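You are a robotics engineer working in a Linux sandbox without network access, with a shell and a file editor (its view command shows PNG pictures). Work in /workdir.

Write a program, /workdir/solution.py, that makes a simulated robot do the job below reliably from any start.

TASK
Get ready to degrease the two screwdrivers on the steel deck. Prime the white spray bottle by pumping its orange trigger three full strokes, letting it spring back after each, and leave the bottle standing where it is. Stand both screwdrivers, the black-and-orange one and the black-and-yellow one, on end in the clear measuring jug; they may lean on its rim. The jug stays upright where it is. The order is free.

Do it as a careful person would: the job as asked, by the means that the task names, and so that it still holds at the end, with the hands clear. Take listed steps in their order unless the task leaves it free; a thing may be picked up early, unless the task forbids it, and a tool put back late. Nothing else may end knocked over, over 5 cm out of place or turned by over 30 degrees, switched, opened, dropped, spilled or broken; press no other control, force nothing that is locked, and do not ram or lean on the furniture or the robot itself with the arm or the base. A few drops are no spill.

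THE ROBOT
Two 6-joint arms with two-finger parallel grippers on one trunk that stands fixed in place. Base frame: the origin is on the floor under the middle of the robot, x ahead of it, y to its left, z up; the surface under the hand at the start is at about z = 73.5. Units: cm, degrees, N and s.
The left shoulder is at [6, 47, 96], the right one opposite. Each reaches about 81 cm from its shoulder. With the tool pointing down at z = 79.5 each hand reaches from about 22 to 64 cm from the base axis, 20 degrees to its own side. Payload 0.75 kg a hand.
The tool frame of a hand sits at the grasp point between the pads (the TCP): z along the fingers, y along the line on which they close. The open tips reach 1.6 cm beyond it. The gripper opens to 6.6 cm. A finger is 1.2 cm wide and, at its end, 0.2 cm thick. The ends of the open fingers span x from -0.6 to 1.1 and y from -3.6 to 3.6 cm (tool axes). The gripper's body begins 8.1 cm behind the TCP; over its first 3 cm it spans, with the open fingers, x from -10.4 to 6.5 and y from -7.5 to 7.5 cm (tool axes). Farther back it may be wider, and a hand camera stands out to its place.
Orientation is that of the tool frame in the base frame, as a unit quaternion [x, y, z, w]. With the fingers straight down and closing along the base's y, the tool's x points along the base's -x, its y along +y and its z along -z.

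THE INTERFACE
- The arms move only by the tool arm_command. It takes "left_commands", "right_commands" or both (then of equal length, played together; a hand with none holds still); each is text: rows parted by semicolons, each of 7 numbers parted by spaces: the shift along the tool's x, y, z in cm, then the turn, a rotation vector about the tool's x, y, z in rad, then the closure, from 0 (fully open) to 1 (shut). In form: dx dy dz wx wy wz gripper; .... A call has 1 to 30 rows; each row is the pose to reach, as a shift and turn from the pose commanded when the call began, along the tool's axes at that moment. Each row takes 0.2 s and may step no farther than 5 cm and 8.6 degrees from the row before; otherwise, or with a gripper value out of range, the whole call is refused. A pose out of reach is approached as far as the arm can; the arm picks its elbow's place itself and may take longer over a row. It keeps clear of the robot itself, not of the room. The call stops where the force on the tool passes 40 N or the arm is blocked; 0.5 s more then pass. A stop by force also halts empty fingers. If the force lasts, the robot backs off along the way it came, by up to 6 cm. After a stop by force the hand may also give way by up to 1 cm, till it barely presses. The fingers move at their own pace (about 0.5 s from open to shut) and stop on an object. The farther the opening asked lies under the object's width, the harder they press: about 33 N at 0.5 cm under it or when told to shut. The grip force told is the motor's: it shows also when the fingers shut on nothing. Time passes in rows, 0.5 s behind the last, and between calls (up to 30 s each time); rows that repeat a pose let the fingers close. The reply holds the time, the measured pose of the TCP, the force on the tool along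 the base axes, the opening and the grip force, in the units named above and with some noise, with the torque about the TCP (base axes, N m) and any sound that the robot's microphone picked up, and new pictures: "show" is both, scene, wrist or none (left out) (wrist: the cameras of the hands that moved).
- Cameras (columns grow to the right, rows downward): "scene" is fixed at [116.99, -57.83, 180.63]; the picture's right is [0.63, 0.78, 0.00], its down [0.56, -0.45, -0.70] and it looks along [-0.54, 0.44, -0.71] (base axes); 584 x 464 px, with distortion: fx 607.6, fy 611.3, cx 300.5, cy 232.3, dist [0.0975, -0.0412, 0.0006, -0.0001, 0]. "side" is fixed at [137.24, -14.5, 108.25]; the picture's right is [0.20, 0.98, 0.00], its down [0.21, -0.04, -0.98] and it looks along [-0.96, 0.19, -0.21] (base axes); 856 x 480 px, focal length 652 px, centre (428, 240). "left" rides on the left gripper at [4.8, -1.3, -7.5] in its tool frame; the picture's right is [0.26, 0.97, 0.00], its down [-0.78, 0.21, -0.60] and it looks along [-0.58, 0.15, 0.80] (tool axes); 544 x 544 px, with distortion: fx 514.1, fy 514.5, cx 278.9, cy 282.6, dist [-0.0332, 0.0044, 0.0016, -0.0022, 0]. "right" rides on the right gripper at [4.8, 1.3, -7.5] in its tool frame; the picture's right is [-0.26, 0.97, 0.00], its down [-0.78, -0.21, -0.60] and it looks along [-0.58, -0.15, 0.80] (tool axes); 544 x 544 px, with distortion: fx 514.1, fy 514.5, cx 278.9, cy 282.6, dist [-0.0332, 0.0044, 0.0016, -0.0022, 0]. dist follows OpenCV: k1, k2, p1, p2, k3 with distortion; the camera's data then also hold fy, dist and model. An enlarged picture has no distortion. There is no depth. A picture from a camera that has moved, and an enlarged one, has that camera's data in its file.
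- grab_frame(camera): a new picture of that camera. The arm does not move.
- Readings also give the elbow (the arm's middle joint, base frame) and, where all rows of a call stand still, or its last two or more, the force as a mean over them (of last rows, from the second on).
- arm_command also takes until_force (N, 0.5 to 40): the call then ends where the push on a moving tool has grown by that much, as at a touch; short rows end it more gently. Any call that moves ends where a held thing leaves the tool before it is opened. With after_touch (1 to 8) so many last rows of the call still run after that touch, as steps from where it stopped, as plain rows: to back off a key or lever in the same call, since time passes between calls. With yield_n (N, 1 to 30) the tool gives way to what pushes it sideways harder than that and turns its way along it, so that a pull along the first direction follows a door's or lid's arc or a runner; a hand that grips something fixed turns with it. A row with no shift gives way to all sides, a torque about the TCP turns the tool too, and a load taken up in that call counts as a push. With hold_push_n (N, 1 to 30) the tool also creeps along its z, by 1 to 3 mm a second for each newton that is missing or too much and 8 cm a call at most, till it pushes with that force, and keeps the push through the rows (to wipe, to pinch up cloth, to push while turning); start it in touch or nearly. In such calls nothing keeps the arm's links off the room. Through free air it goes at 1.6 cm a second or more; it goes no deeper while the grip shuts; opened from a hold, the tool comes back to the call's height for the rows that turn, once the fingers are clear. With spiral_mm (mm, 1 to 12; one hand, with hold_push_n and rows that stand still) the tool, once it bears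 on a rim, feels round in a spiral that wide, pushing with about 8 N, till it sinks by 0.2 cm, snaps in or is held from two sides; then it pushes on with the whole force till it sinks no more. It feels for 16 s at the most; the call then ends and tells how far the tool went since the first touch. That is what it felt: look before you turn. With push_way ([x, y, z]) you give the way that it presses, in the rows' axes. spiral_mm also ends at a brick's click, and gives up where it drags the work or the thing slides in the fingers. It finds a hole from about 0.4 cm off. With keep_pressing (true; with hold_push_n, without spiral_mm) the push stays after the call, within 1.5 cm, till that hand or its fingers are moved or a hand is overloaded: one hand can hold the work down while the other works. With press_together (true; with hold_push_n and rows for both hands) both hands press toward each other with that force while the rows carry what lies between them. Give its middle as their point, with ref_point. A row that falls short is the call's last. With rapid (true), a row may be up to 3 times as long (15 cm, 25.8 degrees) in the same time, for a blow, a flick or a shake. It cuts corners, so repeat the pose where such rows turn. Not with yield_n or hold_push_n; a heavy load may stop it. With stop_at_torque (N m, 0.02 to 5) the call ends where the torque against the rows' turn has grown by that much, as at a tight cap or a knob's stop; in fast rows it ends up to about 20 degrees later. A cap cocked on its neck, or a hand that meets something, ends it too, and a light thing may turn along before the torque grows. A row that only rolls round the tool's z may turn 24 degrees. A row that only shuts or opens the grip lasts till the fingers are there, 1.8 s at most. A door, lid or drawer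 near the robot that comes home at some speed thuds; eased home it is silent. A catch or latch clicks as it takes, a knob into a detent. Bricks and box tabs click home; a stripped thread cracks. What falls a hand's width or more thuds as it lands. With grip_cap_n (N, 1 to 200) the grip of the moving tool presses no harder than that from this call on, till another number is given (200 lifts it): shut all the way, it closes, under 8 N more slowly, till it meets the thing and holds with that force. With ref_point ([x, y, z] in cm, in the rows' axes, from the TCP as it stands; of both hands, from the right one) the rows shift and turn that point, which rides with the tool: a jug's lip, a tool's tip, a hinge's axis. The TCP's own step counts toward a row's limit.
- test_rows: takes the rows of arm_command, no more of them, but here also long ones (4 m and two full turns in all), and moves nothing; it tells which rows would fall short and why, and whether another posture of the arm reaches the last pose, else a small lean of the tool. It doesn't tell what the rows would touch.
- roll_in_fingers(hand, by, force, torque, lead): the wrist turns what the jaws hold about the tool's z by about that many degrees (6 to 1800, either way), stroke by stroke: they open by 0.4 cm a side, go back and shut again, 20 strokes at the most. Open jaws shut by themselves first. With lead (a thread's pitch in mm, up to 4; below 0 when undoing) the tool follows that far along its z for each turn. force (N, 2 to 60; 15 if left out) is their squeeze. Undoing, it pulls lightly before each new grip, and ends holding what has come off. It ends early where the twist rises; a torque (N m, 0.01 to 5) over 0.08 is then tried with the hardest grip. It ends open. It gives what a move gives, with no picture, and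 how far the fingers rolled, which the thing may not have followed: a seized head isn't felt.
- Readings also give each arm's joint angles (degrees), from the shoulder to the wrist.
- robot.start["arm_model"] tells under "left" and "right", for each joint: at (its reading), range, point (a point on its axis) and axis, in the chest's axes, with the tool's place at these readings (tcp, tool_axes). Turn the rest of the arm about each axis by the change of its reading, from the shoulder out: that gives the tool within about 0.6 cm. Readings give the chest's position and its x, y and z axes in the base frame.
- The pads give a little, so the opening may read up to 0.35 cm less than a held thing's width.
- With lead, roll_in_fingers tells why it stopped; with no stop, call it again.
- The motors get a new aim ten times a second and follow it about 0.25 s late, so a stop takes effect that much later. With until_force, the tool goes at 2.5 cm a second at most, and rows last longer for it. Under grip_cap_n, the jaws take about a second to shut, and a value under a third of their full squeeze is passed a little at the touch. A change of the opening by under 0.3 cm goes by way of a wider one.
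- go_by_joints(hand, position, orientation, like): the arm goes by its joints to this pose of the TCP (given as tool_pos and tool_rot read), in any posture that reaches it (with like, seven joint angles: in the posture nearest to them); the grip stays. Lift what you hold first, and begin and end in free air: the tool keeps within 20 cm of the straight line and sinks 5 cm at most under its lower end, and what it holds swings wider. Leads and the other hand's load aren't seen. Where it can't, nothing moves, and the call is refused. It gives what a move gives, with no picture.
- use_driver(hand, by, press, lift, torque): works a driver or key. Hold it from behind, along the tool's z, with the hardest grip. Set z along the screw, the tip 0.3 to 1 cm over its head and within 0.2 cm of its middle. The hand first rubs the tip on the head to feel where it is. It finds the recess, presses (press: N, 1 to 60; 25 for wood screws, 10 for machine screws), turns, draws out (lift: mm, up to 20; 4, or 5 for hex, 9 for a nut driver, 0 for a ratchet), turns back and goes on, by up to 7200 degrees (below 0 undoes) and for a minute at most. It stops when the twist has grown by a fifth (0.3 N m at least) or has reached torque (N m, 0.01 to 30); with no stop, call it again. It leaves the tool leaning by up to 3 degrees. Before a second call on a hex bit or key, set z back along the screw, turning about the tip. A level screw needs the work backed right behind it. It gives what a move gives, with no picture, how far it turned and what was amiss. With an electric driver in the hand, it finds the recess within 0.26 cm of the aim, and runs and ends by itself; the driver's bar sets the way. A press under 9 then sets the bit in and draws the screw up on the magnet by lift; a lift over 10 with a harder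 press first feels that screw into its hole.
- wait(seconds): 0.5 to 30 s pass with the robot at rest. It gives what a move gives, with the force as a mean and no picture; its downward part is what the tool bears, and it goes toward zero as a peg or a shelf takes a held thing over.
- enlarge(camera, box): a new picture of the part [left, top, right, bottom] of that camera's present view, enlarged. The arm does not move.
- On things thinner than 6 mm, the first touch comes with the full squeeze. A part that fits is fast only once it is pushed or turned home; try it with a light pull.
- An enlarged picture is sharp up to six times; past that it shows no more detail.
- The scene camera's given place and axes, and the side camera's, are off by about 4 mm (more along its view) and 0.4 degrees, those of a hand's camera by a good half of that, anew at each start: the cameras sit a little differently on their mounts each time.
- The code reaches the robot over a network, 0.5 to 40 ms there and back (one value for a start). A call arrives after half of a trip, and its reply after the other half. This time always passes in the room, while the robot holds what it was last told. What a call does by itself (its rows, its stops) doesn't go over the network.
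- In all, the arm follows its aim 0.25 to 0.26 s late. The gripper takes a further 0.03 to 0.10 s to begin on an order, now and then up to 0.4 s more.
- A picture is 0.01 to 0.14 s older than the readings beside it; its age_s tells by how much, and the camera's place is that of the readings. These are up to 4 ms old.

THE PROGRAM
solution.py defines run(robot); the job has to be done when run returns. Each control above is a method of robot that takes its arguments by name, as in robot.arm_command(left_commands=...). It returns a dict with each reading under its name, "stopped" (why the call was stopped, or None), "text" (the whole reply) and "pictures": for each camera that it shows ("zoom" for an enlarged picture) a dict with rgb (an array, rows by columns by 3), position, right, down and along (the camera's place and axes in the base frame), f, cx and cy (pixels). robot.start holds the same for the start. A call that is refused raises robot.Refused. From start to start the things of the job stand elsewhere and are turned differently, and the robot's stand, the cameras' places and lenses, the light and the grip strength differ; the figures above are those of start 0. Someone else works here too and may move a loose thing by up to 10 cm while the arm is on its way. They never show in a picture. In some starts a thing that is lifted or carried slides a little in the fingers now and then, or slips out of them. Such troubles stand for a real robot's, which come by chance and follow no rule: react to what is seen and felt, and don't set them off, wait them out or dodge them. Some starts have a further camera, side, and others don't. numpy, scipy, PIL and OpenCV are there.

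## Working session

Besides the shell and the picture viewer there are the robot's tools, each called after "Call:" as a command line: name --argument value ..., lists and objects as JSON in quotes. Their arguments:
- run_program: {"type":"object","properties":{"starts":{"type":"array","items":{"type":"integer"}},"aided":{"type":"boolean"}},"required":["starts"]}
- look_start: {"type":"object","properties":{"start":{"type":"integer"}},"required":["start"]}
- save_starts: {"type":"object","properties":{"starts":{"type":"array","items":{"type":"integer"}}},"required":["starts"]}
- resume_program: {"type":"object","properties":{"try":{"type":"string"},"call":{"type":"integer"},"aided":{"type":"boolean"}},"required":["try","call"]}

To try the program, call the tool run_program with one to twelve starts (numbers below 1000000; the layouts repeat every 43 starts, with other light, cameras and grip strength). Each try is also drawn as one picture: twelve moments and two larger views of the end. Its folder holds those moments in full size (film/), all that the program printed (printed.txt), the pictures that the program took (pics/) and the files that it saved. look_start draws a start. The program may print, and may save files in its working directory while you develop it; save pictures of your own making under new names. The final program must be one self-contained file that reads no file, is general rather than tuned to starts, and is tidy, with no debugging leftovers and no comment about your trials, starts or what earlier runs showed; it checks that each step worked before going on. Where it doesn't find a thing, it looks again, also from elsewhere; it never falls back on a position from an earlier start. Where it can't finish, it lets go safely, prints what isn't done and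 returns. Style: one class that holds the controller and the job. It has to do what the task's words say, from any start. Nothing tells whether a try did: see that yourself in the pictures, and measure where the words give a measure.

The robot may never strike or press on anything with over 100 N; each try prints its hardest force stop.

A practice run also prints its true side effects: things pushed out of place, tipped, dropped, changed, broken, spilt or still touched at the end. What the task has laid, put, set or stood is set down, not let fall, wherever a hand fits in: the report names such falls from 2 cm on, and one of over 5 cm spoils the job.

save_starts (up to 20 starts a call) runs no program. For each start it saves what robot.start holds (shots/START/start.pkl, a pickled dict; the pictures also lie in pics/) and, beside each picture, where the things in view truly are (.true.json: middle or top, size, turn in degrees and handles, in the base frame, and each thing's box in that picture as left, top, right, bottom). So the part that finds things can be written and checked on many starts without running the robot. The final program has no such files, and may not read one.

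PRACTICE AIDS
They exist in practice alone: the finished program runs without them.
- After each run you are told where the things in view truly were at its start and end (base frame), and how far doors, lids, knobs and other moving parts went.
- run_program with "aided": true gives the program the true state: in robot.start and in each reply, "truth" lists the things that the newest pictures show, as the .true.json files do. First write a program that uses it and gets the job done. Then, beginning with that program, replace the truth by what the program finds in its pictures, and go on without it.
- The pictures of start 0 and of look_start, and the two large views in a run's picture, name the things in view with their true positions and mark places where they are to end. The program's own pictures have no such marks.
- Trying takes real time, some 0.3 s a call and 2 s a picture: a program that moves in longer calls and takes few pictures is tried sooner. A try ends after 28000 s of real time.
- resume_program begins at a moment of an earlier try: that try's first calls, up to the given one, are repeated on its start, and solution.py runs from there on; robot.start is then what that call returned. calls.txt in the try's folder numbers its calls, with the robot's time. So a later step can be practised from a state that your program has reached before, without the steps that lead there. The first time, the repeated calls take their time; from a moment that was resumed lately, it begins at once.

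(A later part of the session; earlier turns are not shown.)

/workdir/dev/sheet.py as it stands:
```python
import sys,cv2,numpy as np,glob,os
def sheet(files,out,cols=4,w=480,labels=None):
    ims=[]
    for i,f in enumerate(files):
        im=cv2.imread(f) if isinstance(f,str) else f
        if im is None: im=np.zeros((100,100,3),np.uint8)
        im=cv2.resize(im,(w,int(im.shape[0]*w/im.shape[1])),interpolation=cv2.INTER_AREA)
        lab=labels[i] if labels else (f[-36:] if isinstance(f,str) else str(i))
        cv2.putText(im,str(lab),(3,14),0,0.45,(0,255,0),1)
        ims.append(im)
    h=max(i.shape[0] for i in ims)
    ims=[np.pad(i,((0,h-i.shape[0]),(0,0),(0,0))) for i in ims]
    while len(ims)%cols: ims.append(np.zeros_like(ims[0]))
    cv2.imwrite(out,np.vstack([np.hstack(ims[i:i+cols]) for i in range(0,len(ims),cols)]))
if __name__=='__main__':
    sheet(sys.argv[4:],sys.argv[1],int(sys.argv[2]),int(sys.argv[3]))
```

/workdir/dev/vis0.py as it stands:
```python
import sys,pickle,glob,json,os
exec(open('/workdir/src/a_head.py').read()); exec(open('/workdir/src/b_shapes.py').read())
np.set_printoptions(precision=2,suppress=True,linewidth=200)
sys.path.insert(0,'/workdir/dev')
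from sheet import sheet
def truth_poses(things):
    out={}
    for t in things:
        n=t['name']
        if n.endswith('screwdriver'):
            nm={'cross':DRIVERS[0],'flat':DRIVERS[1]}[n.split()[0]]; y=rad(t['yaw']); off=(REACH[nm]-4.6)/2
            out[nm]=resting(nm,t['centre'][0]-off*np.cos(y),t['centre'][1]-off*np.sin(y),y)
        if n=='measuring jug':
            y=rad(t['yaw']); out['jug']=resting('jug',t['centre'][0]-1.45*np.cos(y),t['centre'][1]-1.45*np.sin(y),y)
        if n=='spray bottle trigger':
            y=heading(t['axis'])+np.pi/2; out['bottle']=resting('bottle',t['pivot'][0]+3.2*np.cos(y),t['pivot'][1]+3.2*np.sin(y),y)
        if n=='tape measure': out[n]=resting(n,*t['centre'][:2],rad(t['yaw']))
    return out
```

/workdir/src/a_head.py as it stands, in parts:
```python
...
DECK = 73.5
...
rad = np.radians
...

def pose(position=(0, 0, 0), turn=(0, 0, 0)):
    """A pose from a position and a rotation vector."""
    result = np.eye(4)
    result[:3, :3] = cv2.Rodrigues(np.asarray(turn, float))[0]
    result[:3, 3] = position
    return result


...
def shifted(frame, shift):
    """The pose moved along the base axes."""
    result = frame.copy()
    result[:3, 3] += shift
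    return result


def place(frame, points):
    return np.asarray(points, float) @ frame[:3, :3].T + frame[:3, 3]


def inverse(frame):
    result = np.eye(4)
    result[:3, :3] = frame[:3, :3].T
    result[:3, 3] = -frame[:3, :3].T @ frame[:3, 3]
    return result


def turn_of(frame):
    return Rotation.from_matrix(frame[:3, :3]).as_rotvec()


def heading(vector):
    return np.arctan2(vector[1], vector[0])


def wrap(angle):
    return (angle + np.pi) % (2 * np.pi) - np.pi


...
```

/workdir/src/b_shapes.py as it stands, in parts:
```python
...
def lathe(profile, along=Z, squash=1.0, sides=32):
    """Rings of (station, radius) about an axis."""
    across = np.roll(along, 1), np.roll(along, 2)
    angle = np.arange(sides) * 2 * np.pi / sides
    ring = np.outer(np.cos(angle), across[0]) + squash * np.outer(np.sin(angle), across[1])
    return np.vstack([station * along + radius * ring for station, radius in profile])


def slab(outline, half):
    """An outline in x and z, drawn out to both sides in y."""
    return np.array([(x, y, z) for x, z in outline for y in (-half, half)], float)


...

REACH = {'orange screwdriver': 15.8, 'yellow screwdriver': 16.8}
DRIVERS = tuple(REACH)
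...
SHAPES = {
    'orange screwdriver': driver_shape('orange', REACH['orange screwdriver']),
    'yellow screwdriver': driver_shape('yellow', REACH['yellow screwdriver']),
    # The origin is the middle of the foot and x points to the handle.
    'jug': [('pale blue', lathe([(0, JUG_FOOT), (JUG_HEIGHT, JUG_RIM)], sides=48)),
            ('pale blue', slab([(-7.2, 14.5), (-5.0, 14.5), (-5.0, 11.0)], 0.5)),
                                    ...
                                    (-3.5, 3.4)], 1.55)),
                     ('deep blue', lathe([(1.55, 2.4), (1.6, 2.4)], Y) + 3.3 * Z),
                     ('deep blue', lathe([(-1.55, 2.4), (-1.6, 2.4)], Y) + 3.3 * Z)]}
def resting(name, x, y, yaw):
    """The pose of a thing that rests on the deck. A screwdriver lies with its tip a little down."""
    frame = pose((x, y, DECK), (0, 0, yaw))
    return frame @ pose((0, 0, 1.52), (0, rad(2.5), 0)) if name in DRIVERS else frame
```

```bash
cd /workdir; cat > src/c_vision.py <<'E'
# ---------------------------------------------------------------- pictures

KEY = {'orange screwdriver': 'orange', 'yellow screwdriver': 'yellow', 'jug': 'pale blue', 'bottle': 'orange',
       'tape measure': 'deep blue'}
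WARM = ('orange', 'yellow')


def ramp(value, zero, one):
    return np.clip((value - zero) / (one - zero), 0, 1)


def camera_of(picture):
    """A pinhole view: the camera's pose, its lens and the picture without distortion."""
    frame = pose(picture['position'])
    frame[:3, :3] = Rotation.from_matrix(np.array([picture[k] for k in ('right', 'down', 'along')]).T).as_matrix()
    lens = np.array([[picture['f'], 0, picture['cx']], [0, picture.get('fy', picture['f']), picture['cy']], Z])
    rgb = np.ascontiguousarray(picture['rgb'], np.float32)
    seen = np.ones(rgb.shape[:2], np.float32)
    if picture.get('dist') is not None:
        rgb, seen = (cv2.undistort(image, lens, np.asarray(picture['dist'], float)) for image in (rgb, seen))
    return {'pose': frame, 'lens': lens, 'rgb': rgb, 'seen': seen > 0.99}


def project(view, points):
    """Pixels and depths of points."""
    local = (np.asarray(points, float) - view['pose'][:3, 3]) @ view['pose'][:3, :3]
    return (local @ view['lens'].T)[..., :2] / np.maximum(local[..., 2:], 0.2), local[..., 2]


def pick(image, pixels, outside=0):
    """The image's values at the nearest pixels."""
    column, row = np.moveaxis(np.rint(np.clip(pixels, -1, 1e5)).astype(np.int32), -1, 0)
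    height, width = image.shape[:2]
    inside = (column >= 0) & (column < width) & (row >= 0) & (row < height)
    return np.where(inside, image[row.clip(0, height - 1), column.clip(0, width - 1)], outside)


def deck_colour(view):
    """The colour in which this camera shows the bare deck."""
    pixels, depth = project(view, np.stack(np.broadcast_arrays(*np.ogrid[30:66, -55:75], DECK), -1).reshape(-1, 3))
    pixels = pixels[(depth > 5) & (pick(view['seen'], pixels) > 0)]
    colours = np.stack([pick(view['rgb'][..., k], pixels) for k in range(3)], -1)
    if len(colours) < 50:
        colours = view['rgb'].reshape(-1, 3)
    light = colours.mean(1)
    bright = light > 0.6 * np.percentile(light, 75)
    return np.median(colours[bright] / light[bright, None], 0) * np.median(light[bright])


def classify(view, grey):
    """Adds a map for each colour to the view, and the smooth images in which edges are sought."""
    red, green, blue = np.moveaxis(cv2.GaussianBlur(view['rgb'], (0, 0), 0.8) / grey.astype(np.float32), -1, 0)
    light = (red + green + blue) / 3
    warmth = (red - blue) / (red + blue + 0.1)
    hue = (red - green) / np.maximum(red - blue, 1e-3)
    vivid = ramp(warmth, 0.18, 0.3) * ramp(light, 0.08, 0.16)
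    view['maps'] = {
        'orange': vivid * ramp(hue, 0.38, 0.48) * ramp(hue, 0.95, 0.85),
        'yellow': vivid * ramp(hue, 0.44, 0.34),
        'pale blue': ramp(warmth, -0.05, -0.1) * ramp(warmth, -0.3, -0.24) * ramp(light, 0.3, 0.5),
        'deep blue': ramp(warmth, -0.22, -0.3) * ramp(light, 0.1, 0.2),
        'dark': ramp(light, 0.66, 0.46) * (1 - vivid),
        'white': ramp(light, 1.1, 1.4) * ramp(np.abs(warmth), 0.2, 0.1)}
    view['edges'] = {'warm': red - blue, 'light': 0.5 * np.log(light + 0.15)}
    return view


def draw(view, shape, frame):
    """Which part shows at each pixel (-1 for none), and each part's outline as indices of its points."""
    parts = np.full(view['seen'].shape, -1, np.int16)
    placed = [place(frame, points) for _, points in shape]
    outlines = {}
    for k in np.argsort([-np.linalg.norm(points.mean(0) - view['pose'][:3, 3]) for points in placed]):
        pixels, depth = project(view, placed[k])
        front = np.flatnonzero(depth > 0.5)
        if len(front) >= 3:
            hull = front[cv2.convexHull(pixels[front].astype(np.float32), returnPoints=False).ravel()]
            cv2.fillConvexPoly(parts, np.rint(pixels[hull] * 8).astype(np.int32), int(k), shift=3)
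            if len(front) == len(depth):
                outlines[k] = hull
    return parts, outlines


def contour(view, shape, frame, colours, count=260):
    """Points on the visible borders of these colours: (point, outward normal, inner colour, outer colour)."""
    parts, outlines = draw(view, shape, frame)
    names = np.array([str(colour) for colour, _ in shape] + ['ground'])
    found = [np.zeros((0, 3))], [np.zeros((0, 2))], [names[:0]], [names[:0]]
    for k, hull in outlines.items():
        if names[k] not in colours:
            continue
        corners = shape[k][1][np.append(hull, hull[0])]
        pixels = project(view, place(frame, corners))[0]
        sides = np.diff(pixels, axis=0)
        run = np.append(0, np.cumsum(np.linalg.norm(sides, axis=1)))
        at = np.arange(0.7, run[-1], max(2.0, run[-1] / 600))
        side = np.searchsorted(run, at) - 1
        share = ((at - run[side]) / (run[side + 1] - run[side]))[:, None]
        points = corners[side] * (1 - share) + corners[side + 1] * share
        spots = project(view, place(frame, points))[0]
        normals = sides[side] @ [[0, -1], [1, 0]] / (run[side + 1] - run[side])[:, None]
        outer = names[pick(parts, spots + 2.5 * normals, -1)]
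        keep = (pick(parts, spots - 1.2 * normals, -1) == k) & (outer != names[k]) & (outer != 'None')
        for reach in (-4, 0, 4):
            keep &= pick(view['seen'], spots + reach * normals) > 0
        for store, values in zip(found, (points, normals, np.full(len(at), names[k]), outer)):
            store.append(values[keep])
    found = [np.concatenate(store) for store in found]
    return [values[::max(1, len(values) // count)] for values in found]


def edge_offsets(view, spots, normals, inner, outer, reach, by_region):
    """How far along each normal the picture's edge lies, and whether there is one."""
    steps = np.arange(-reach, reach + 1)
    lines = spots[:, None] + steps[:, None] * normals[:, None]
    offsets, sure = np.zeros(len(spots)), np.zeros(len(spots), bool)
    for inside, outside in set(zip(inner, outer)):
        chosen = (inner == inside) & (outer == outside)
        if by_region:
            if inside not in view['maps']:
                continue
            profile = (pick(view['maps'][inside], lines[chosen]) - 0.5) * pick(view['seen'], lines[chosen])
            total = np.cumsum(profile, 1)
            best = total.argmax(1)
            offsets[chosen] = steps[best] + 0.5
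            sure[chosen] = (total.max(1) > 0.5) & (total.max(1) - total[:, -1] > 0.5)
            continue
        if inside in WARM or outside in WARM or 'blue' in inside:
            image, sign = view['edges']['warm'], 1 if inside in WARM else -1
        else:
            image, sign = view['edges']['light'], 1 if inside == 'white' else -1
        profile = sign * map_coordinates(image, lines[chosen][..., ::-1].transpose(2, 0, 1), order=1, mode='nearest')
        fall = profile[:, :-2] - profile[:, 2:]
        best = (fall * np.exp(-0.5 * (steps[1:-1] / reach) ** 2))[:, 1:-1].argmax(1) + 1
        before, peak, after = (fall[np.arange(len(best)), best + k] for k in (-1, 0, 1))
        offsets[chosen] = steps[best + 1] + np.clip((after - before) / (2 * (2 * peak - before - after) + 1e-9), -1, 1)
        sure[chosen] = (peak > 0.035) & (peak >= np.maximum(before, after))
    return offsets, sure


def fit(view, shape, build, spread, colours, reaches=(24, 16, 10, 6, 5, 4, 4)):
    """Fits the pose build(numbers) to the picture's edges. The numbers are expected within spread of zero.

    Gives the numbers and the share of the outline that lies on an edge.
    """
    spread = np.asarray(spread, float)
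    numbers, share = np.zeros(len(spread)), 0.0
    for reach in reaches:
        points, normals, inner, outer = contour(view, shape, build(numbers), colours)
        if len(points) < 10:
            return numbers, 0.0
        spots = project(view, place(build(numbers), points))[0]
        offsets, sure = edge_offsets(view, spots, normals, inner, outer, reach, reach > 6)
        slopes = np.stack([((project(view, place(build(numbers + 1e-3 * nudge), points))[0] - spots) * normals).sum(1)
                           for nudge in np.diag(spread)], 1) * 1e3
        step, noise = np.zeros(len(spread)), max(1.2, reach / 4)
        for _ in range(5):
            weights = sure / (1 + ((offsets - slopes @ step) / noise) ** 2) / (2.5 * noise) ** 2
            step = np.linalg.solve(slopes.T @ (weights[:, None] * slopes) + np.eye(len(spread)),
                                   slopes.T @ (weights * offsets) - numbers / spread)
        numbers = numbers + step * spread
        share = float(np.mean(sure & (np.abs(offsets - slopes @ step) < 3)))
    return numbers, share


def agreement(view, name, frame):
    """How well the picture shows the thing at this pose (1 at best), and the share of it that is in view."""
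    shape, key = SHAPES[name], KEY[name]
    parts = draw(view, shape, frame)[0]
    names = np.array([str(colour) for colour, _ in shape] + ['ground'])[parts]
    own = (names == key) & view['seen']
    if own.sum() < 12:
        return 0.0, 0.0
    width = 2 * max(2, int(0.12 * np.sqrt(own.sum()))) + 1
    around = (cv2.dilate(own.astype(np.uint8), np.ones((width, width))) > 0) & (names != key) & (names != 'label')
    score = view['maps'][key][own].mean() - 0.7 * view['maps'][key][around].mean()
    dark = (names == 'dark') & view['seen']
    if dark.any():
        score = min(score, view['maps']['dark'][dark].mean() + 0.1)
    points = np.vstack([(corners + corners.mean(0)) / 2 for colour, corners in shape if colour == key])
    pixels, depth = project(view, place(frame, points))
    return float(score), float(np.mean((depth > 1) & (pick(view['seen'], pixels) > 0)))


def probes(name):
    """Points of a thing with the colour that they show from any side, and a weight."""
    key = KEY[name]
    if name in DRIVERS:
        return ([((x, 0, 0), key, 1.0) for x in (-4.0, 3.9, 5.0)] + [((x, 0, 0), 'dark', 0.4) for x in (-2, 0, 2)]
                + [((x, 0, 0), key, -0.5) for x in (-6.5, -1.5, 1.5, 7.5)]
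                + [((x, 0, 0), 'dark', 0.1) for x in (8, 10, 12, 14)]
                + [((x, y, 0), key, -0.2) for x in (-4, 4.5) for y in (-3, 3)])
    if name == 'jug':
        return ([(point, key, 0.3) for point in lathe([(0.8, 4.0), (7, 4.6), (13.7, 5.2)], sides=8)]
                + [((9.5, 0, z), key, 0.4) for z in (5, 8, 11)] + [((8, 0, 13), key, 0.4)])
    if name == 'bottle':
        return ([((x, 0, z), key, 1.0) for x, z in ((-5.2, 26), (-4.1, 20.8), (-4.2, 22.2), (-0.9, 21.8), (0.9, 21.8))]
                + [((x, 0, z), key, -0.7) for x, z in ((-1.5, 26.2), (2.5, 25.5), (0, 18), (0, 15), (-6.5, 21), (4, 20))]
                + [((x, 0, z), 'white', 0.2) for x, z in ((-2, 26.5), (1.5, 26.5), (0, 15), (-2, 12.5), (2, 12.5))])
    return ([((x, y, z), key, 0.5) for x, z in ((-1.9, 3.3), (1.9, 3.3), (0, 1.4), (0, 5.2)) for y in (-1.6, 1.6)]
            + [((x, 0, z), 'dark', 0.3) for x, z in ((-3.1, 0.8), (3.1, 0.8), (0, 6.3), (-2.6, 5), (2.6, 5))])


def probe_scores(view, name, frames):
    """For each pose, how well the probes match."""
    points, colours, weights = zip(*probes(name))
    pixels, depth = project(view, np.array(points, float) @ frames[:, :3, :3].transpose(0, 2, 1) + frames[:, None, :3, 3])
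    known = (depth > 1) * pick(view['seen'], pixels)
    return sum(weight * known[:, k] * pick(view['maps'][colour], pixels[:, k])
               for k, (colour, weight) in enumerate(zip(colours, weights))) / sum(w for w in weights if w > 0)


def candidates(view, name, centre, reach, count=3):
    """The best distinct resting poses (x, y, yaw) within reach (in x and y) of centre."""
    step = {'jug': 1.0, 'tape measure': 0.8}.get(name, 0.5)
    grid = np.stack(np.meshgrid(*(np.arange(c - r, c + r + step, step) for c, r in zip(centre, reach))), -1).reshape(-1, 2)
    anchor = np.array({'jug': (0, 0, 7), 'bottle': (0, 0, 21.8), 'tape measure': (0, 0, 3.3)}.get(name, (4.5, 0, 0)))
    height = place(resting(name, 0, 0, 0), anchor)[2]
    pixels, depth = project(view, np.column_stack([grid, np.full(len(grid), height)]))
    near = cv2.dilate(view['maps'][KEY[name]] * view['seen'], np.ones((15, 15) if name == 'tape measure' else (1, 1)))
    grid = grid[(depth > 1) & (pick(near, pixels) > 0.4)]
    if not len(grid):
        return []
    grid = grid[::1 + len(grid) // 3000]
    yaws = rad(np.arange(0, 360, 6 if name in DRIVERS else 10))
    frames = np.repeat([resting(name, 0, 0, yaw) for yaw in yaws], len(grid), 0)
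    frames[:, :2, 3] = np.tile(grid, (len(yaws), 1)) - (frames[:, :3, :3] @ anchor)[:, :2]
    scores = probe_scores(view, name, frames)
    states = np.column_stack([frames[:, :2, 3], np.repeat(yaws, len(grid))])
    found = []
    while len(found) < count and scores.max() > 0.3:
        best = states[scores.argmax()]
        alike = (np.linalg.norm(states[:, :2] - best[:2], axis=1) < 3) & (np.abs(wrap(states[:, 2] - best[2])) < 0.8)
        top = states[alike & (scores > scores.max() - 0.02)]
        found.append(np.append(top[:, :2].mean(0), best[2] + wrap(top[:, 2] - best[2]).mean()))
        scores[alike] = 0
    return found


def sight(view, name, centre=(48, -8), reach=(28, 62)):
    """The best sighting of a resting thing in one view, or None.

    A sighting holds the pose as the camera's reported place implies it, the level state (x, y, yaw) and a score.
    """
    best = None
    colours = (KEY[name],) if name in ('jug', 'bottle') else (KEY[name], 'dark', 'steel')
    pivot = view.get('pivot')
    for state in candidates(view, name, centre, reach):
        def build(numbers, state=state):
            frame = resting(name, *(state + numbers[:3]))
            if pivot is None:
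                return frame
            return pose(pivot + numbers[3] * Z, np.append(numbers[4:], 0)) @ pose(-pivot) @ frame

        spread = [2, 2, 0.2] + ([] if pivot is None else [1.0, rad(3), rad(3)])
        size = view['lens'][0, 0] / project(view, place(build(np.zeros(6)), 3 * Z))[1]
        reaches = [int(np.clip(k * size, 7, 40)) for k in (1.2, 0.8, 0.5, 0.3)] + [6, 5, 4, 4]
        numbers, share = fit(view, SHAPES[name], build, spread, colours, reaches)
        match, shown = agreement(view, name, build(numbers))
        score = (match + share) / 2
        if best is None or score > best['score']:
            best = {'pose': build(numbers), 'state': state + numbers[:3], 'score': score, 'shown': shown,
                    'match': match, 'share': share, 'numbers': numbers}
    return best


E
cat > dev/vis1.py <<'E'
exec(open('/workdir/dev/vis0.py').read()); exec(open('/workdir/src/c_vision.py').read())
def overlay(view,items,gain=1.0):
    im=np.clip(255*(view['rgb'][...,::-1]/255)**0.7*gain,0,255).astype(np.uint8).copy()
    im[~view['seen']]=im[~view['seen']]//2+np.array([40,0,40],np.uint8)
    for shape,F in items:
        if isinstance(shape,str): shape=SHAPES[shape]
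        pts=contour(view,shape,F,[str(c) for c,_ in shape],count=2000)[0]
        for u in project(view,place(F,pts))[0]: cv2.circle(im,tuple(np.rint(u*16).astype(int)),8,(0,255,0),-1,cv2.LINE_AA,4)
    return im
def load_start(s):
    d=pickle.load(open(f'/workdir/shots/{s}/start.pkl','rb'))
    return d,truth_poses(sum([json.load(open(f))['things'] for f in glob.glob(f'/workdir/shots/{s}/pics/*.true.json')],[]))
E
cat > dev/t_find.py <<'E'
exec(open('/workdir/dev/vis1.py').read())
import time
from collections import defaultdict
Er=defaultdict(list); t0=time.time()
for s in range(33):
    if s==6: continue
    d,T=load_start(s)
    for cam in sys.argv[1:]:
        v=camera_of(d['pictures'][cam]); classify(v,deck_colour(v))
        for n in SHAPES:
            g=sight(v,n)
            if g is None: print(s,cam,n,'none'); continue
            e=g['state'][:2]-T[n][:2,3]; a=np.degrees(wrap(g['state'][2]-heading(T[n][:3,0])))
            if n=='tape measure': a=(a+90)%180-90
            bad=np.linalg.norm(e)>(2.5 if cam=='scene' else 6) or abs(a)>20
            if bad or g['score']<0.6: print(s,cam,n,'BAD' if bad else 'ok',e,round(a),'m %.2f s %.2f v %.2f'%(g['match'],g['share'],g['shown']))
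            if not bad: Er[cam,n].append([np.linalg.norm(e),abs(a),g['match'],g['share']])
for k,e in Er.items(): print(k,len(e),np.median(e,0),np.max(e,0)[:2],np.min(e,0)[2:])
print(time.time()-t0)
E
python3 dev/t_find.py scene
```

```text
2 scene yellow screwdriver BAD [-0.57 -1.7 ] -179 m 0.30 s 0.31 v 1.00
3 scene tape measure none
9 scene yellow screwdriver ok [ 0.78 -0.47] 0 m 0.32 s 0.75 v 1.00
10 scene tape measure BAD [-0.53 -0.6 ] -23 m 0.23 s 0.68 v 1.00
12 scene tape measure ok [-0.66 -0.67] -17 m 0.26 s 0.74 v 1.00
14 scene tape measure ok [0.45 0.41] -19 m 0.27 s 0.77 v 1.00
15 scene orange screwdriver BAD [-11.41  31.39] 75 m 0.36 s 0.57 v 1.00
15 scene yellow screwdriver BAD [-5.02  3.32] -98 m 0.64 s 0.35 v 1.00
15 scene tape measure ok [ 0.03 -0.61] 15 m 0.30 s 0.82 v 1.00
19 scene yellow screwdriver ok [ 1.14 -0.11] -8 m 0.48 s 0.57 v 1.00
21 scene tape measure BAD [0.98 1.84] 66 m 0.00 s 0.50 v 0.00
22 scene yellow screwdriver BAD [15.72 30.45] 179 m 0.04 s 0.35 v 1.00
24 scene orange screwdriver ok [-0.51 -0.2 ] -5 m 0.26 s 0.73 v 1.00
24 scene jug BAD [-0.85 -0.07] 77 m 0.85 s 0.80 v 1.00
24 scene tape measure none
25 scene tape measure ok [-0.05  0.13] -1 m 0.10 s 0.98 v 1.00
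27 scene tape measure none
28 scene tape measure ok [-0.17 -0.13] -2 m 0.22 s 0.86 v 1.00
29 scene yellow screwdriver BAD [-5.57 -4.95] -56 m 0.44 s 0.20 v 1.00
29 scene tape measure none
30 scene yellow screwdriver ok [-0.45 -0.1 ] -4 m 0.29 s 0.68 v 1.00
31 scene tape measure BAD [-1.57  0.82] 34 m 0.13 s 0.59 v 1.00
('scene', 'orange screwdriver') 31 [0.54 1.5  0.7  0.88] [1.47 4.96] [0.26 0.69]
('scene', 'yellow screwdriver') 28 [0.51 2.33 0.66 0.83] [1.58 8.16] [0.29 0.57]
('scene', 'jug') 31 [0.39 0.53 0.88 0.85] [1.37 2.18] [0.71 0.75]
('scene', 'bottle') 32 [0.64 0.96 0.81 0.87] [1.44 5.42] [0.59 0.74]
('scene', 'tape measure') 25 [0.6  3.46 0.38 0.89] [ 1.45 18.59] [0.1  0.74]
19.30369210243225
```

```bash
cd /workdir; cat > dev/show_find.py <<'E'
exec(open('/workdir/dev/vis1.py').read())
ims=[];labs=[]
N={'o':DRIVERS[0],'y':DRIVERS[1],'j':'jug','b':'bottle','t':'tape measure'}
for a in sys.argv[1:]:
    s,cam,n=a.split(':'); n=N[n]; d,T=load_start(int(s))
    v=camera_of(d['pictures'][cam]); classify(v,deck_colour(v)); g=sight(v,n)
    c,z=project(v,place(T[n],[0,0,13 if n=='bottle' else 4])); r=(16 if n!='tape measure' else 8)*v['lens'][0,0]/z; k=150/r
    A=np.array([[k,0,150-k*c[0]],[0,k,150-k*c[1]]])
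    w={'pose':v['pose'],'lens':np.vstack([A,Z])@v['lens'],'rgb':cv2.warpAffine(v['rgb'],A,(300,300)),'seen':np.ones((300,300),bool)}
    ims.append(overlay(w,[(n,g['pose'])] if g else [])); labs.append(a+(' %.2f %.2f'%(g['match'],g['share']) if g else ''))
sheet(ims,'v/s1.png',6,300,labs)
E
python3 dev/show_find.py 2:scene:y 9:scene:y 15:scene:o 15:scene:y 19:scene:y 29:scene:y 30:scene:y 24:scene:o 24:scene:j 3:scene:t 27:scene:t 10:scene:t 17:scene:j 17:scene:b 17:scene:o 21:scene:b 21:scene:j 7:side:j
```

```text
(no output)
```

View /workdir/v/s1.png

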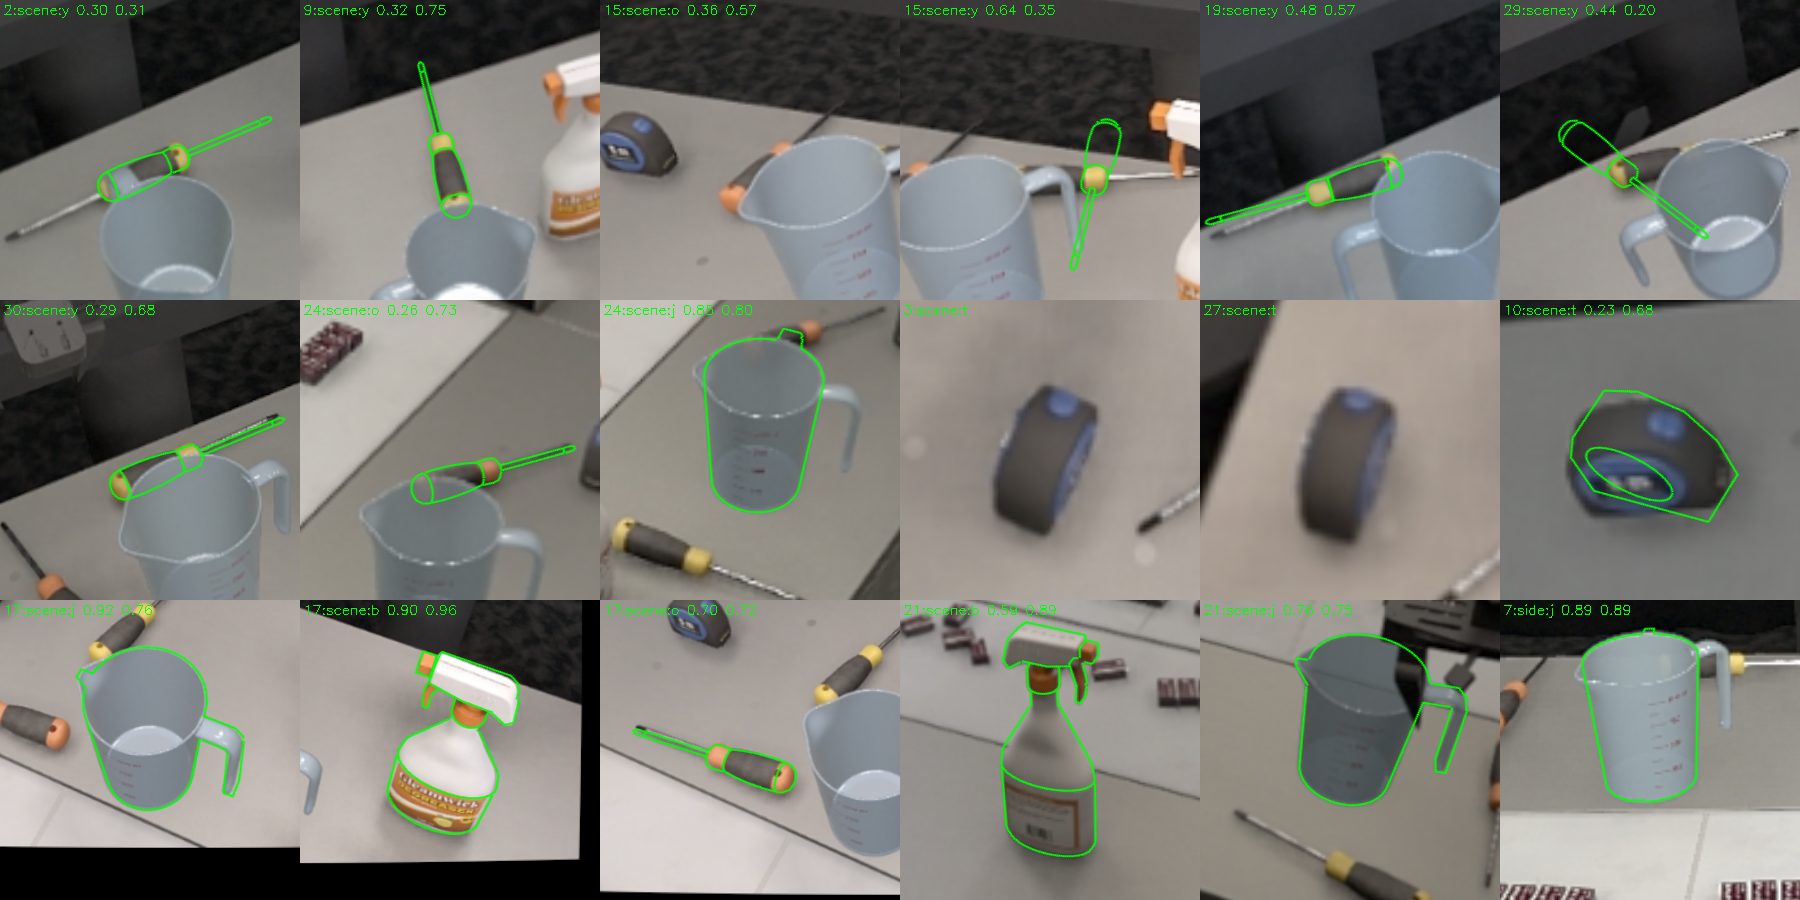

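```bash
cd /workdir; cat > dev/bundle.py <<'E'
from scipy.optimize import least_squares
from scipy.sparse import lil_matrix
def hull_dist(view,pts,frame,targets):
    px=project(view,place(frame,pts))[0]; h=px[cv2.convexHull(px.astype(np.float32),returnPoints=False).ravel()]
    e=np.roll(h,-1,0)-h; n=e@np.array([[0,-1],[1,0]])/(np.linalg.norm(e,axis=1)[:,None]+1e-9)
    return (targets@n.T-(h*n).sum(1)).max(1)
def bundle(items,shape_fn,p0,psig,colours,rounds=3,reach=6):
    """items: dicts view, build, spread, x (numbers), arg"""
    p=np.array(p0,float); psig=np.broadcast_to(psig,p.shape)
    for it in range(rounds):
        for I in items:
            sh=shape_fn(p,I.get('arg')); F=I['build'](I['x']); v=I['view']
            pts,nr,inn,out=contour(v,sh,F,colours); sp=project(v,place(F,pts))[0]
            off,sure=edge_offsets(v,sp,nr,inn,out,reach,False)
            D=np.array([np.abs(hull_dist(v,q,F,sp)) if c in colours else np.full(len(sp),99) for c,q in sh]); k=D.argmin(0)
            I['t']=[(j,(sp+off[:,None]*nr)[sure&(k==j)]) for j in set(k[sure])]
        def res(z):
            pp=z[:len(p)]; r=[(pp-p0)/psig]; o=len(p)
            for I in items:
                x=z[o:o+len(I['x'])]; o+=len(x); sh=shape_fn(pp,I.get('arg')); F=I['build'](x)
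                r.append(0.3*x/np.array(I['spread']))
                r+=[0.5*hull_dist(I['view'],sh[j][1],F,t) for j,t in I['t']]
            return np.concatenate(r)
        z0=np.concatenate([p]+[I['x'] for I in items]); n=len(res(z0)); S=lil_matrix((n,len(z0)),dtype=int); S[:,:len(p)]=1; a=len(p); o=len(p)
        for I in items:
            m=len(I['x'])+sum(len(t) for _,t in I['t']); S[a:a+m,o:o+len(I['x'])]=1; a+=m; o+=len(I['x'])
        sc=np.concatenate([psig]+[I['spread'] for I in items])
        z=z0.copy()
        for _ in range(4):
            r=res(z); J=np.zeros((n,len(z)))
            for k in range(len(p)):
                d=np.zeros(len(z)); d[k]=2e-3; J[:,k]=(res(z+d)-r)/2e-3
            Sd=S.toarray().astype(bool); offs=np.cumsum([len(p)]+[len(I['x']) for I in items])
            for k in range(max(len(I['x']) for I in items)):
                d=np.zeros(len(z)); idx=[o+k for o,I in zip(offs,items) if k<len(I['x'])]; d[idx]=2e-3*sc[idx]; dr=res(z+d)-r
                for j in idx: J[:,j]=dr*Sd[:,j]/d[j]
            w=1/(1+(r/0.7)**2); w[:len(p)]=1
            z=z-np.linalg.solve(J.T@(w[:,None]*J),J.T@(w*r))
        p=z[:len(p)]; o=len(p)
        for I in items: I['x']=z[o:o+len(I['x'])]; o+=len(I['x'])
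        print('round',it,'med px',round(2*np.median(np.abs(res(z))),2),p)
    return p
E
cat > dev/fit_finger.py <<'E'
exec(open('/workdir/dev/vis1.py').read()); exec(open('/workdir/dev/bundle.py').read())
def fingers(p,op):
    zt,xa,xb,t,xa2,xb2,s,t2=p
    P=np.array([(x,y,zt) for x in (xa,xb) for y in (0,t)]+[(x,y,-2.5) for x in (xa2,xb2) for y in (s,t2)])+[0,op/2,0]
    return [('dark',P),('dark',P*[1,-1,1])]
p0=np.array([1.6,0.5,-0.4,0.2,1.3,-1.9,0.35,1.8])
items=[]
for s in range(33):
    if s==6: continue
    d,T=load_start(s)
    for h in ['left','right']:
        v=camera_of(d['pictures'][h]); classify(v,deck_colour(v))
        tool=pose(d[h+'_tool_pos'],Rotation.from_quat(d[h+'_tool_rot']).as_rotvec())
        v['pose']=inverse(tool)@v['pose']; v['seen'][440:]=False
        x,sh=fit(v,fingers(p0,6.6),pose,[.25]*3,('dark',),(30,20,12,8,6,5,4))
        if sh>0.35 and h=='right' : items.append(dict(view=v,build=pose,spread=[.2]*3,x=x,arg=6.6,s=s,h=h))
        if h=='left' and s in (1,3,4,5,8,17): items.append(dict(view=v,build=pose,spread=[.2]*3,x=x,arg=6.6,s=s,h=h))
print(len(items))
p=bundle(items,fingers,p0,0.5,('dark',),5)
xs=np.array([I['x'] for I in items]); print('mean',xs.mean(0),'std',xs.std(0))
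C=np.array([I['view']['pose'][:3,3]*[1,1 if I['h']=='right' else -1,1] for I in items]); print('given',C.mean(0),C.std(0)); print(np.corrcoef(C.T,xs.T)[:3,3:])
sheet([overlay(I['view'],[(fingers(p,6.6),pose(I['x']))]) for I in items[:8]],'v/s1.png',4,460)
E
time python3 dev/fit_finger.py
```

```text
38
round 0 med px 0.2 [ 1.62  0.61 -0.39  0.15  1.38 -1.82  0.38  2.1 ]
round 1 med px 0.17 [ 1.65  0.7  -0.29  0.15  1.49 -1.74  0.39  2.12]
round 2 med px 0.17 [ 1.68  0.81 -0.18  0.15  1.6  -1.65  0.39  2.13]
round 3 med px 0.17 [ 1.72  0.86 -0.13  0.15  1.66 -1.6   0.39  2.15]
round 4 med px 0.17 [ 1.73  0.89 -0.1   0.15  1.69 -1.58  0.39  2.16]
mean [-0.06 -0.01 -0.14] std [0.2  0.16 0.2 ]
given [ 4.77  1.25 -7.52] [0.07 0.06 0.02]
[[ 0.41 -0.21  0.06]
 [ 0.04  0.31  0.01]
 [-0.    0.15  0.18]]
real	0m8.827s
user	0m10.121s
sys	0m1.609s
```

View /workdir/v/s1.png

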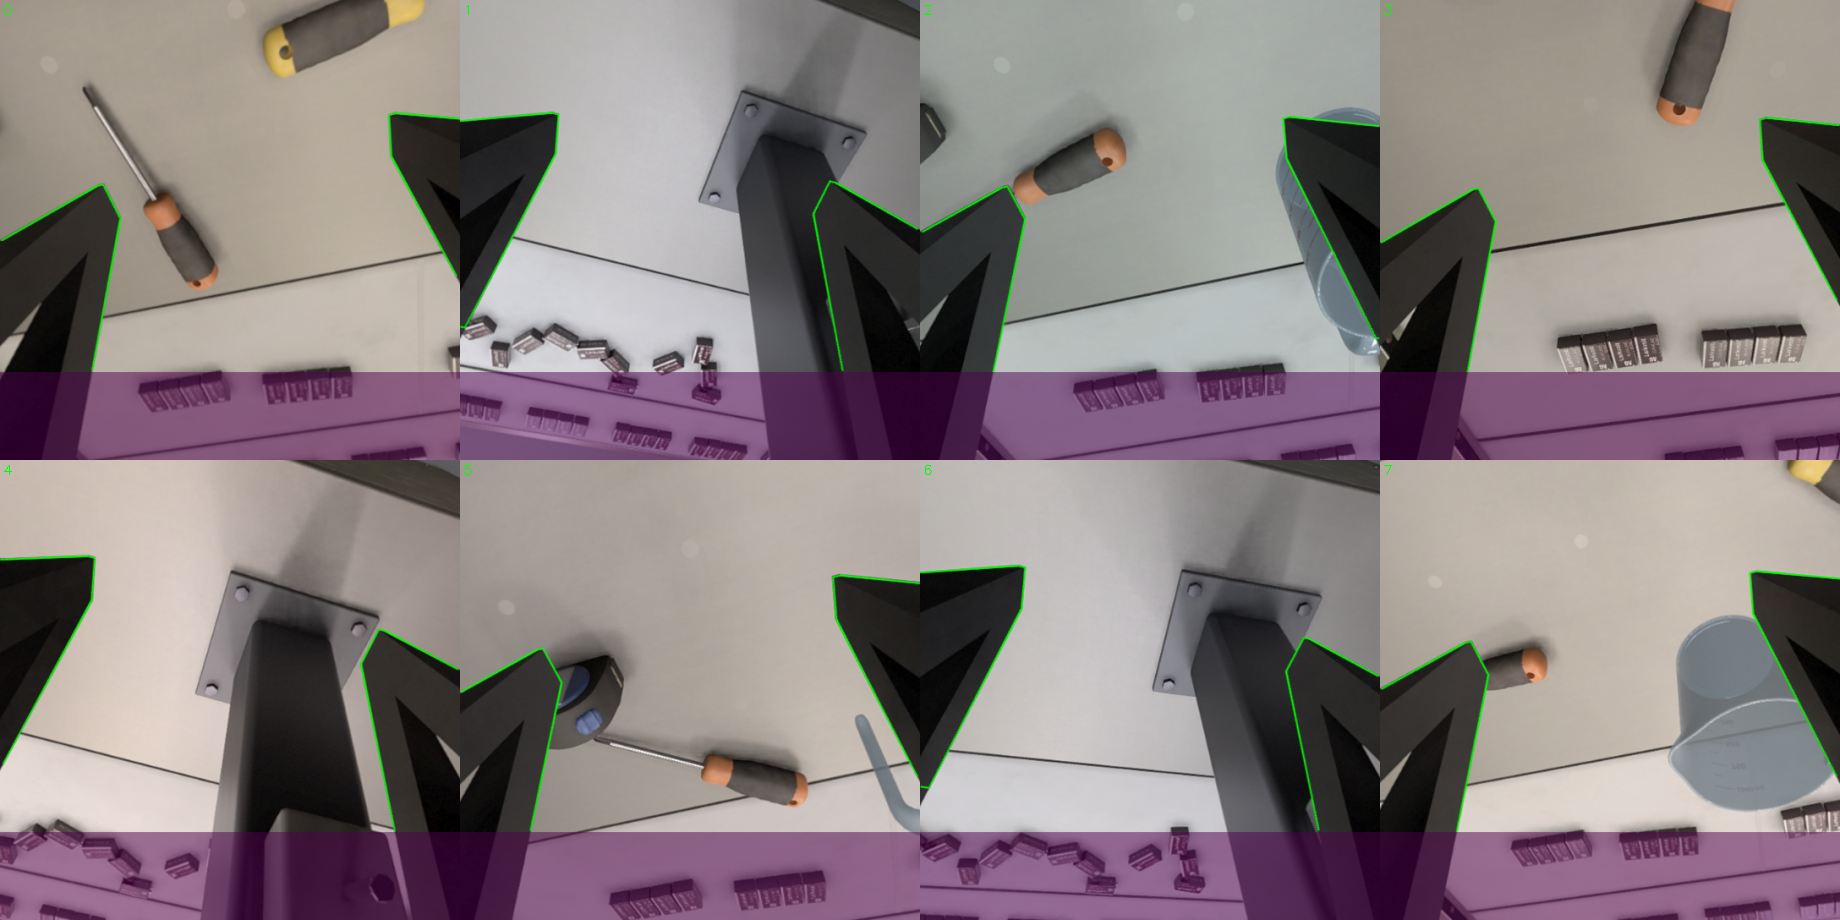

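```bash
cd /workdir; cat >> src/b_shapes.py <<'E'
def finger_shape(opening):
    """The fingers in the tool frame: their tapered ends, then their roots."""
    tip = [(x, y, 1.59) for x in (0.83, -0.16) for y in (0, 0.15)]
    middle = [(x, y, -2.64) for x in (1.63, -1.64) for y in (0.39, 2.16)]
    root = [(x, y, z) for x in (2.7, -2.7) for y in (0.55, 2.7) for z in (-4.8, -6.0)]
    return [(colour, (np.array(points) + opening / 2 * Y) * (1, side, 1))
            for colour, points in (('dark', tip + middle), (None, middle + root)) for side in (1, -1)]


E
cat >> dev/vis1.py <<'E'
def tool_of(r,h): return pose(r[h+'_tool_pos'],Rotation.from_quat(r[h+'_tool_rot']).as_rotvec())
def hand_view(r,h,grey,mount=None):
    v=classify(camera_of(r['pictures'][h]),grey); tool=tool_of(r,h); sh=finger_shape(r[h+'_opening'])
    if mount is None:
        x,share=fit(v,sh,lambda n:tool@pose(n),[.25]*3,('dark',),(30,20,12,8,6,5,4)); v['mount']=x; v['mshare']=share
    else: x=mount
    v['pose']=shifted(v['pose'],-tool[:3,:3]@x); v['pivot']=tool[:3,3]; v['tool']=tool
    v['seen']=v['seen']&(cv2.dilate((draw(v,sh,tool)[0]>=0).astype(np.uint8),np.ones((7,7)))==0)
    return v
E
cat > dev/fit_models.py <<'E'
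exec(open('/workdir/dev/vis1.py').read()); exec(open('/workdir/dev/bundle.py').read())
d,T=load_start(12)
def free(F,c): return lambda n: pose(place(F,c)+n[:3],n[3:])@pose(-place(F,c))@F
def bottle(p,a=None):
    r,z0,rs,kx,kz,kt,tx,tt,tz,w,ux,ut,n0,nz0,nz1,nw=p
    S=list(SHAPES['bottle'])
    S[2]=('white',lathe([(18.2,1.4),(z0,1.35)]))
    S[3]=('orange',lathe([(z0,r),(22.8,r)])); S[4]=('orange',lathe([(22.8,rs),(23.8,rs)]))
    S[5]=('orange',slab([(kx,kz),(kx+kt,kz),(tx+tt,tz),(tx,tz)],w)); S[6]=('orange',slab([(kx,kz),(kx+kt,kz),(ux+ut,24.5),(ux,24.7)],w))
    S[7]=('orange',slab([(n0,nz0),(-4.5,nz0),(-4.5,nz1),(n0,nz1)],nw))
    return S
pb=np.array([1.62,20.8,1.08,-4.65,22,0.7,-4.35,0.5,20.1,0.55,-4.05,0.85,-5.8,25.25,26.75,0.75])
items=[]
L=pickle.load(open('runs/004_start12/log.pkl','rb')); h='left'; grey=deck_colour(camera_of(d['pictures'][h]))
ms=[hand_view(r,h,grey) for tag,r,_ in L if h in r.get('pictures',{})]; print([(m['mount'],round(m['mshare'],2)) for m in ms]); mount=np.median([m['mount'] for m in ms],0)
for tag,r,_ in L:
    if h in r.get('pictures',{}) and tag!='half':
        v=hand_view(r,h,grey,mount); g=sight(v,'bottle',T['bottle'][:2,3],(6,6)); print(tag,g and (g['state'],g['numbers'][3:],g['match'],g['share']))
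        if g: items.append(dict(view=v,build=free(g['pose'],(0,0,22)),spread=[1,1,1,.05,.05,.05],x=np.zeros(6)))
Zs=pickle.load(open('runs/003_start12/zooms.pkl','rb'))[0]
for k in ['sidehead','scenehead']:
    v=classify(camera_of(Zs[k]),deck_colour(camera_of(d['pictures'][k[:-4]]))); g=sight(v,'bottle',T['bottle'][:2,3],(6,6)); print(k,g['state'],g['match'],g['share'])
    items.append(dict(view=v,build=free(g['pose'],(0,0,22)),spread=[.3,.3,.3,.005,.005,.005],x=np.zeros(6)))
p=bundle(items,bottle,pb,0.3,('orange',),5)
ims=[overlay(I['view'],[(bottle(p),I['build'](I['x']))]) for I in items]
for I in items: F=I['build'](I['x']); print(place(F,[0,0,22])-place(T['bottle'],[0,0,22]),np.degrees(turn_of(F@inverse(T['bottle']))))
def driver(p,reach):
    r0,r1,r2,s3,r3,r4,r5,r6,s7,r7,r8,r9,s10,sq=p
    return [('orange' if reach<16 else 'yellow', lathe([(-4.6, r0), (-4.3, r1), (-3.8, r2), (s3, r3)], X,sq)),
            ('dark', lathe([(s3, r3), (-1.5, r4), (0.4, r5), (1.9, r6), (s7, r7)], X,sq)),
            ('orange' if reach<16 else 'yellow', lathe([(s7, r7), (s10-.9, r8), (s10-.4, r9), (s10, 0.75)], X,sq)),
            ('steel', lathe([(s10, 0.29), (reach - 1.6, 0.29)], X, sides=12)),
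            ('dark', lathe([(reach - 1.6, 0.29), (reach - 0.4, 0.29), (reach, 0.1)], X, sides=12))]
pd=np.array([.6,1.15,1.5,-3.2,1.64,1.7,1.64,1.5,3.3,1.27,1.34,1.24,5.8,1.0])
items=[]
L=pickle.load(open('runs/005_start12/log.pkl','rb')); h='right'; grey=deck_colour(camera_of(d['pictures'][h])); mount=hand_view(d,h,grey)['mount']
for tag,r,_ in L:
    if h in r.get('pictures',{}) and tag[:4] in('cros','flat'):
        n=DRIVERS[tag[0]=='f']; v=hand_view(r,h,grey,mount); g=sight(v,n,T[n][:2,3],(12,12)); print(tag,g and (g['state'][:2]-T[n][:2,3],g['numbers'][3:]*[1,57,57],round(g['match'],2),round(g['share'],2),round(g['shown'],2)))
        if g: items.append(dict(view=v,build=free(g['pose'],(0,0,0)),spread=[1,1,1,.03,.03,.03],x=np.zeros(6),arg=REACH[n]))
for k,n in [('scenecross',0),('sceneflat',1),('sidecross',0)]:
    v=classify(camera_of(Zs[k]),deck_colour(camera_of(d['pictures']['side' if 'side' in k else 'scene']))); g=sight(v,DRIVERS[n],T[DRIVERS[n]][:2,3],(6,6)); print(k,g['match'],g['share'])
    items.append(dict(view=v,build=free(g['pose'],(0,0,0)),spread=[.3,.3,.3,.01,.01,.01],x=np.zeros(6),arg=REACH[DRIVERS[n]]))
p=bundle(items,driver,pd,0.2,('orange','yellow','dark','steel'),4)
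ims+=[overlay(I['view'],[(driver(p,I['arg']),I['build'](I['x']))]) for I in items[1::2]]
sheet(ims,'v/s1.png',5,380)
E
time python3 dev/fit_models.py
```

```text
[(array([-0.  ,  0.2 ,  0.15]), 0.74), (array([0.01, 0.16, 0.12]), 0.62), (array([0.01, 0.17, 0.11]), 0.69), (array([ 0.14, -0.3 ,  0.09]), 0.52), (array([ 0.24,  0.  , -0.46]), 0.59), (array([0.1 , 0.2 , 0.12]), 0.87), (array([0.09, 0.2 , 0.14]), 0.9), (array([0.11, 0.18, 0.11]), 0.83)]
far (array([50.48, 13.23,  1.43]), array([-0.06,  0.03,  0.03]), 0.7685800790786743, 0.558303886925795)
8 (array([50.48, 13.58,  1.38]), array([-0.3 ,  0.05,  0.01]), 0.7767137289047241, 0.576271186440678)
4 (array([51.03, 13.95,  6.34]), array([0.1 , 0.03, 0.01]), 0.4236430525779724, 0.15625)
shut (array([50.51, 13.23,  1.42]), array([0.04, 0.04, 0.04]), 0.7652273774147034, 0.6201117318435754)
farflip (array([50.39, 13.26,  1.54]), array([-0.27,  0.04,  0.  ]), 0.7558047771453857, 0.7973568281938326)
8 (array([50.36, 13.62,  1.52]), array([-0.11,  0.05,  0.02]), 0.7755576968193054, 0.6992084432717678)
4 (array([50.32, 13.86,  2.5 ]), array([-0.2 ,  0.04, -0.03]), 0.6292561888694763, 0.7309644670050761)
sidehead [49.47 15.54  1.56] 0.9361334443092346 0.7537688442211056
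scenehead [50.37 15.78  1.59] 0.9054167866706848 0.7374701670644391
round 0 med px 0.24 [ 1.63 20.97  1.08 -4.67 22.2   0.69 -4.37  0.49 20.25  0.61 -4.03  0.85 -5.76 25.31 26.81  0.73]
round 1 med px 0.23 [ 1.64 21.01  1.08 -4.68 22.25  0.68 -4.37  0.48 20.28  0.62 -4.03  0.83 -5.76 25.33 26.84  0.73]
round 2 med px 0.24 [ 1.63 21.01  1.08 -4.67 22.26  0.67 -4.37  0.47 20.27  0.63 -4.02  0.81 -5.75 25.32 26.83  0.73]
round 3 med px 0.23 [ 1.63 21.01  1.07 -4.67 22.27  0.67 -4.37  0.47 20.28  0.63 -4.02  0.82 -5.75 25.31 26.82  0.73]
round 4 med px 0.23 [ 1.63 21.02  1.08 -4.67 22.27  0.67 -4.37  0.46 20.27  0.63 -4.02  0.81 -5.75 25.32 26.83  0.73]
[-0.82 -2.48 -0.4 ] [ 2.96  0.63 -8.46]
[-0.97 -2.16 -0.4 ] [ 3.68  1.25 -8.07]
[-0.38 -1.78  0.06] [ -4.48   7.51 -87.62]
[-0.83 -2.56 -0.46] [ 3.01  0.08 -7.46]
[-0.96 -2.54 -0.53] [ 2.26 -1.97 -1.76]
[-1.02 -2.14 -0.51] [ 2.83 -0.89 -2.66]
[-1.12 -1.9  -0.38] [ 1.74 -3.98 54.52]
[0.5  0.52 0.37] [ 0.44  0.49 -2.84]
[-0.19 -0.25  0.43] [-0.32 -1.59  1.75]
cross18 (array([-0.13, -0.36]), array([-0.75,  2.68,  0.33]), 0.89, 0.94, 0.5)
cross10 (array([-0.4 , -0.07]), array([-0.6 ,  2.15, -1.01]), 0.89, 0.87, 0.5)
cross5 (array([-0.26,  0.25]), array([-0.56,  0.85, -1.07]), 0.85, 0.77, 0.5)
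cross18 (array([0.16, 0.97]), array([-0.28,  0.58, -0.28]), 0.8, 0.87, 0.5)
cross10 (array([0.2 , 0.66]), array([-0.07,  0.68, -0.18]), 0.82, 0.78, 0.66)
cross5 (array([0.14, 0.38]), array([ 0.13,  0.42, -0.34]), 0.83, 0.67, 0.88)
flat18 (array([-0.56, -0.32]), array([-0.96, -0.94, -0.32]), 0.9, 0.88, 0.5)
flat10 (array([-0.4 , -0.25]), array([-0.65, -2.08, -0.92]), 0.88, 0.89, 0.5)
flat5 (array([-0.13, -0.56]), array([-0.43, -0.86, -0.53]), 0.87, 0.82, 0.68)
flat18 (array([-0.53, -1.36]), array([-0.64,  0.42, -0.23]), 0.87, 0.92, 0.5)
flat10 (array([-0.3 , -1.09]), array([-0.25,  0.76, -0.15]), 0.91, 0.83, 0.78)
flat5 (array([-0.19, -0.7 ]), array([0.19, 1.46, 0.37]), 0.93, 0.61, 1.0)
scenecross 0.6119650602340698 0.5842696629213483
sceneflat 0.5656797289848328 0.7819548872180451
sidecross 0.8247823119163513 0.6756756756756757
round 0 med px 0.41 [ 0.51  1.22  1.59 -3.    1.65  1.64  1.63  1.54  3.37  1.24  1.3   1.27  5.8   0.96]
round 1 med px 0.4 [ 0.42  1.2   1.58 -2.87  1.65  1.63  1.62  1.53  3.39  1.23  1.29  1.27  5.8   0.95]
round 2 med px 0.49 [ 0.47  1.23  1.57 -2.85  1.64  1.7   1.61  1.53  3.39  1.22  1.28  1.26  5.8   0.95]
round 3 med px 0.46 [ 0.54  1.22  1.58 -2.84  1.63  1.7   1.6   1.52  3.39  1.22  1.28  1.25  5.8   0.95]
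real	0m13.763s
user	0m16.819s
sys	0m0.727s
```

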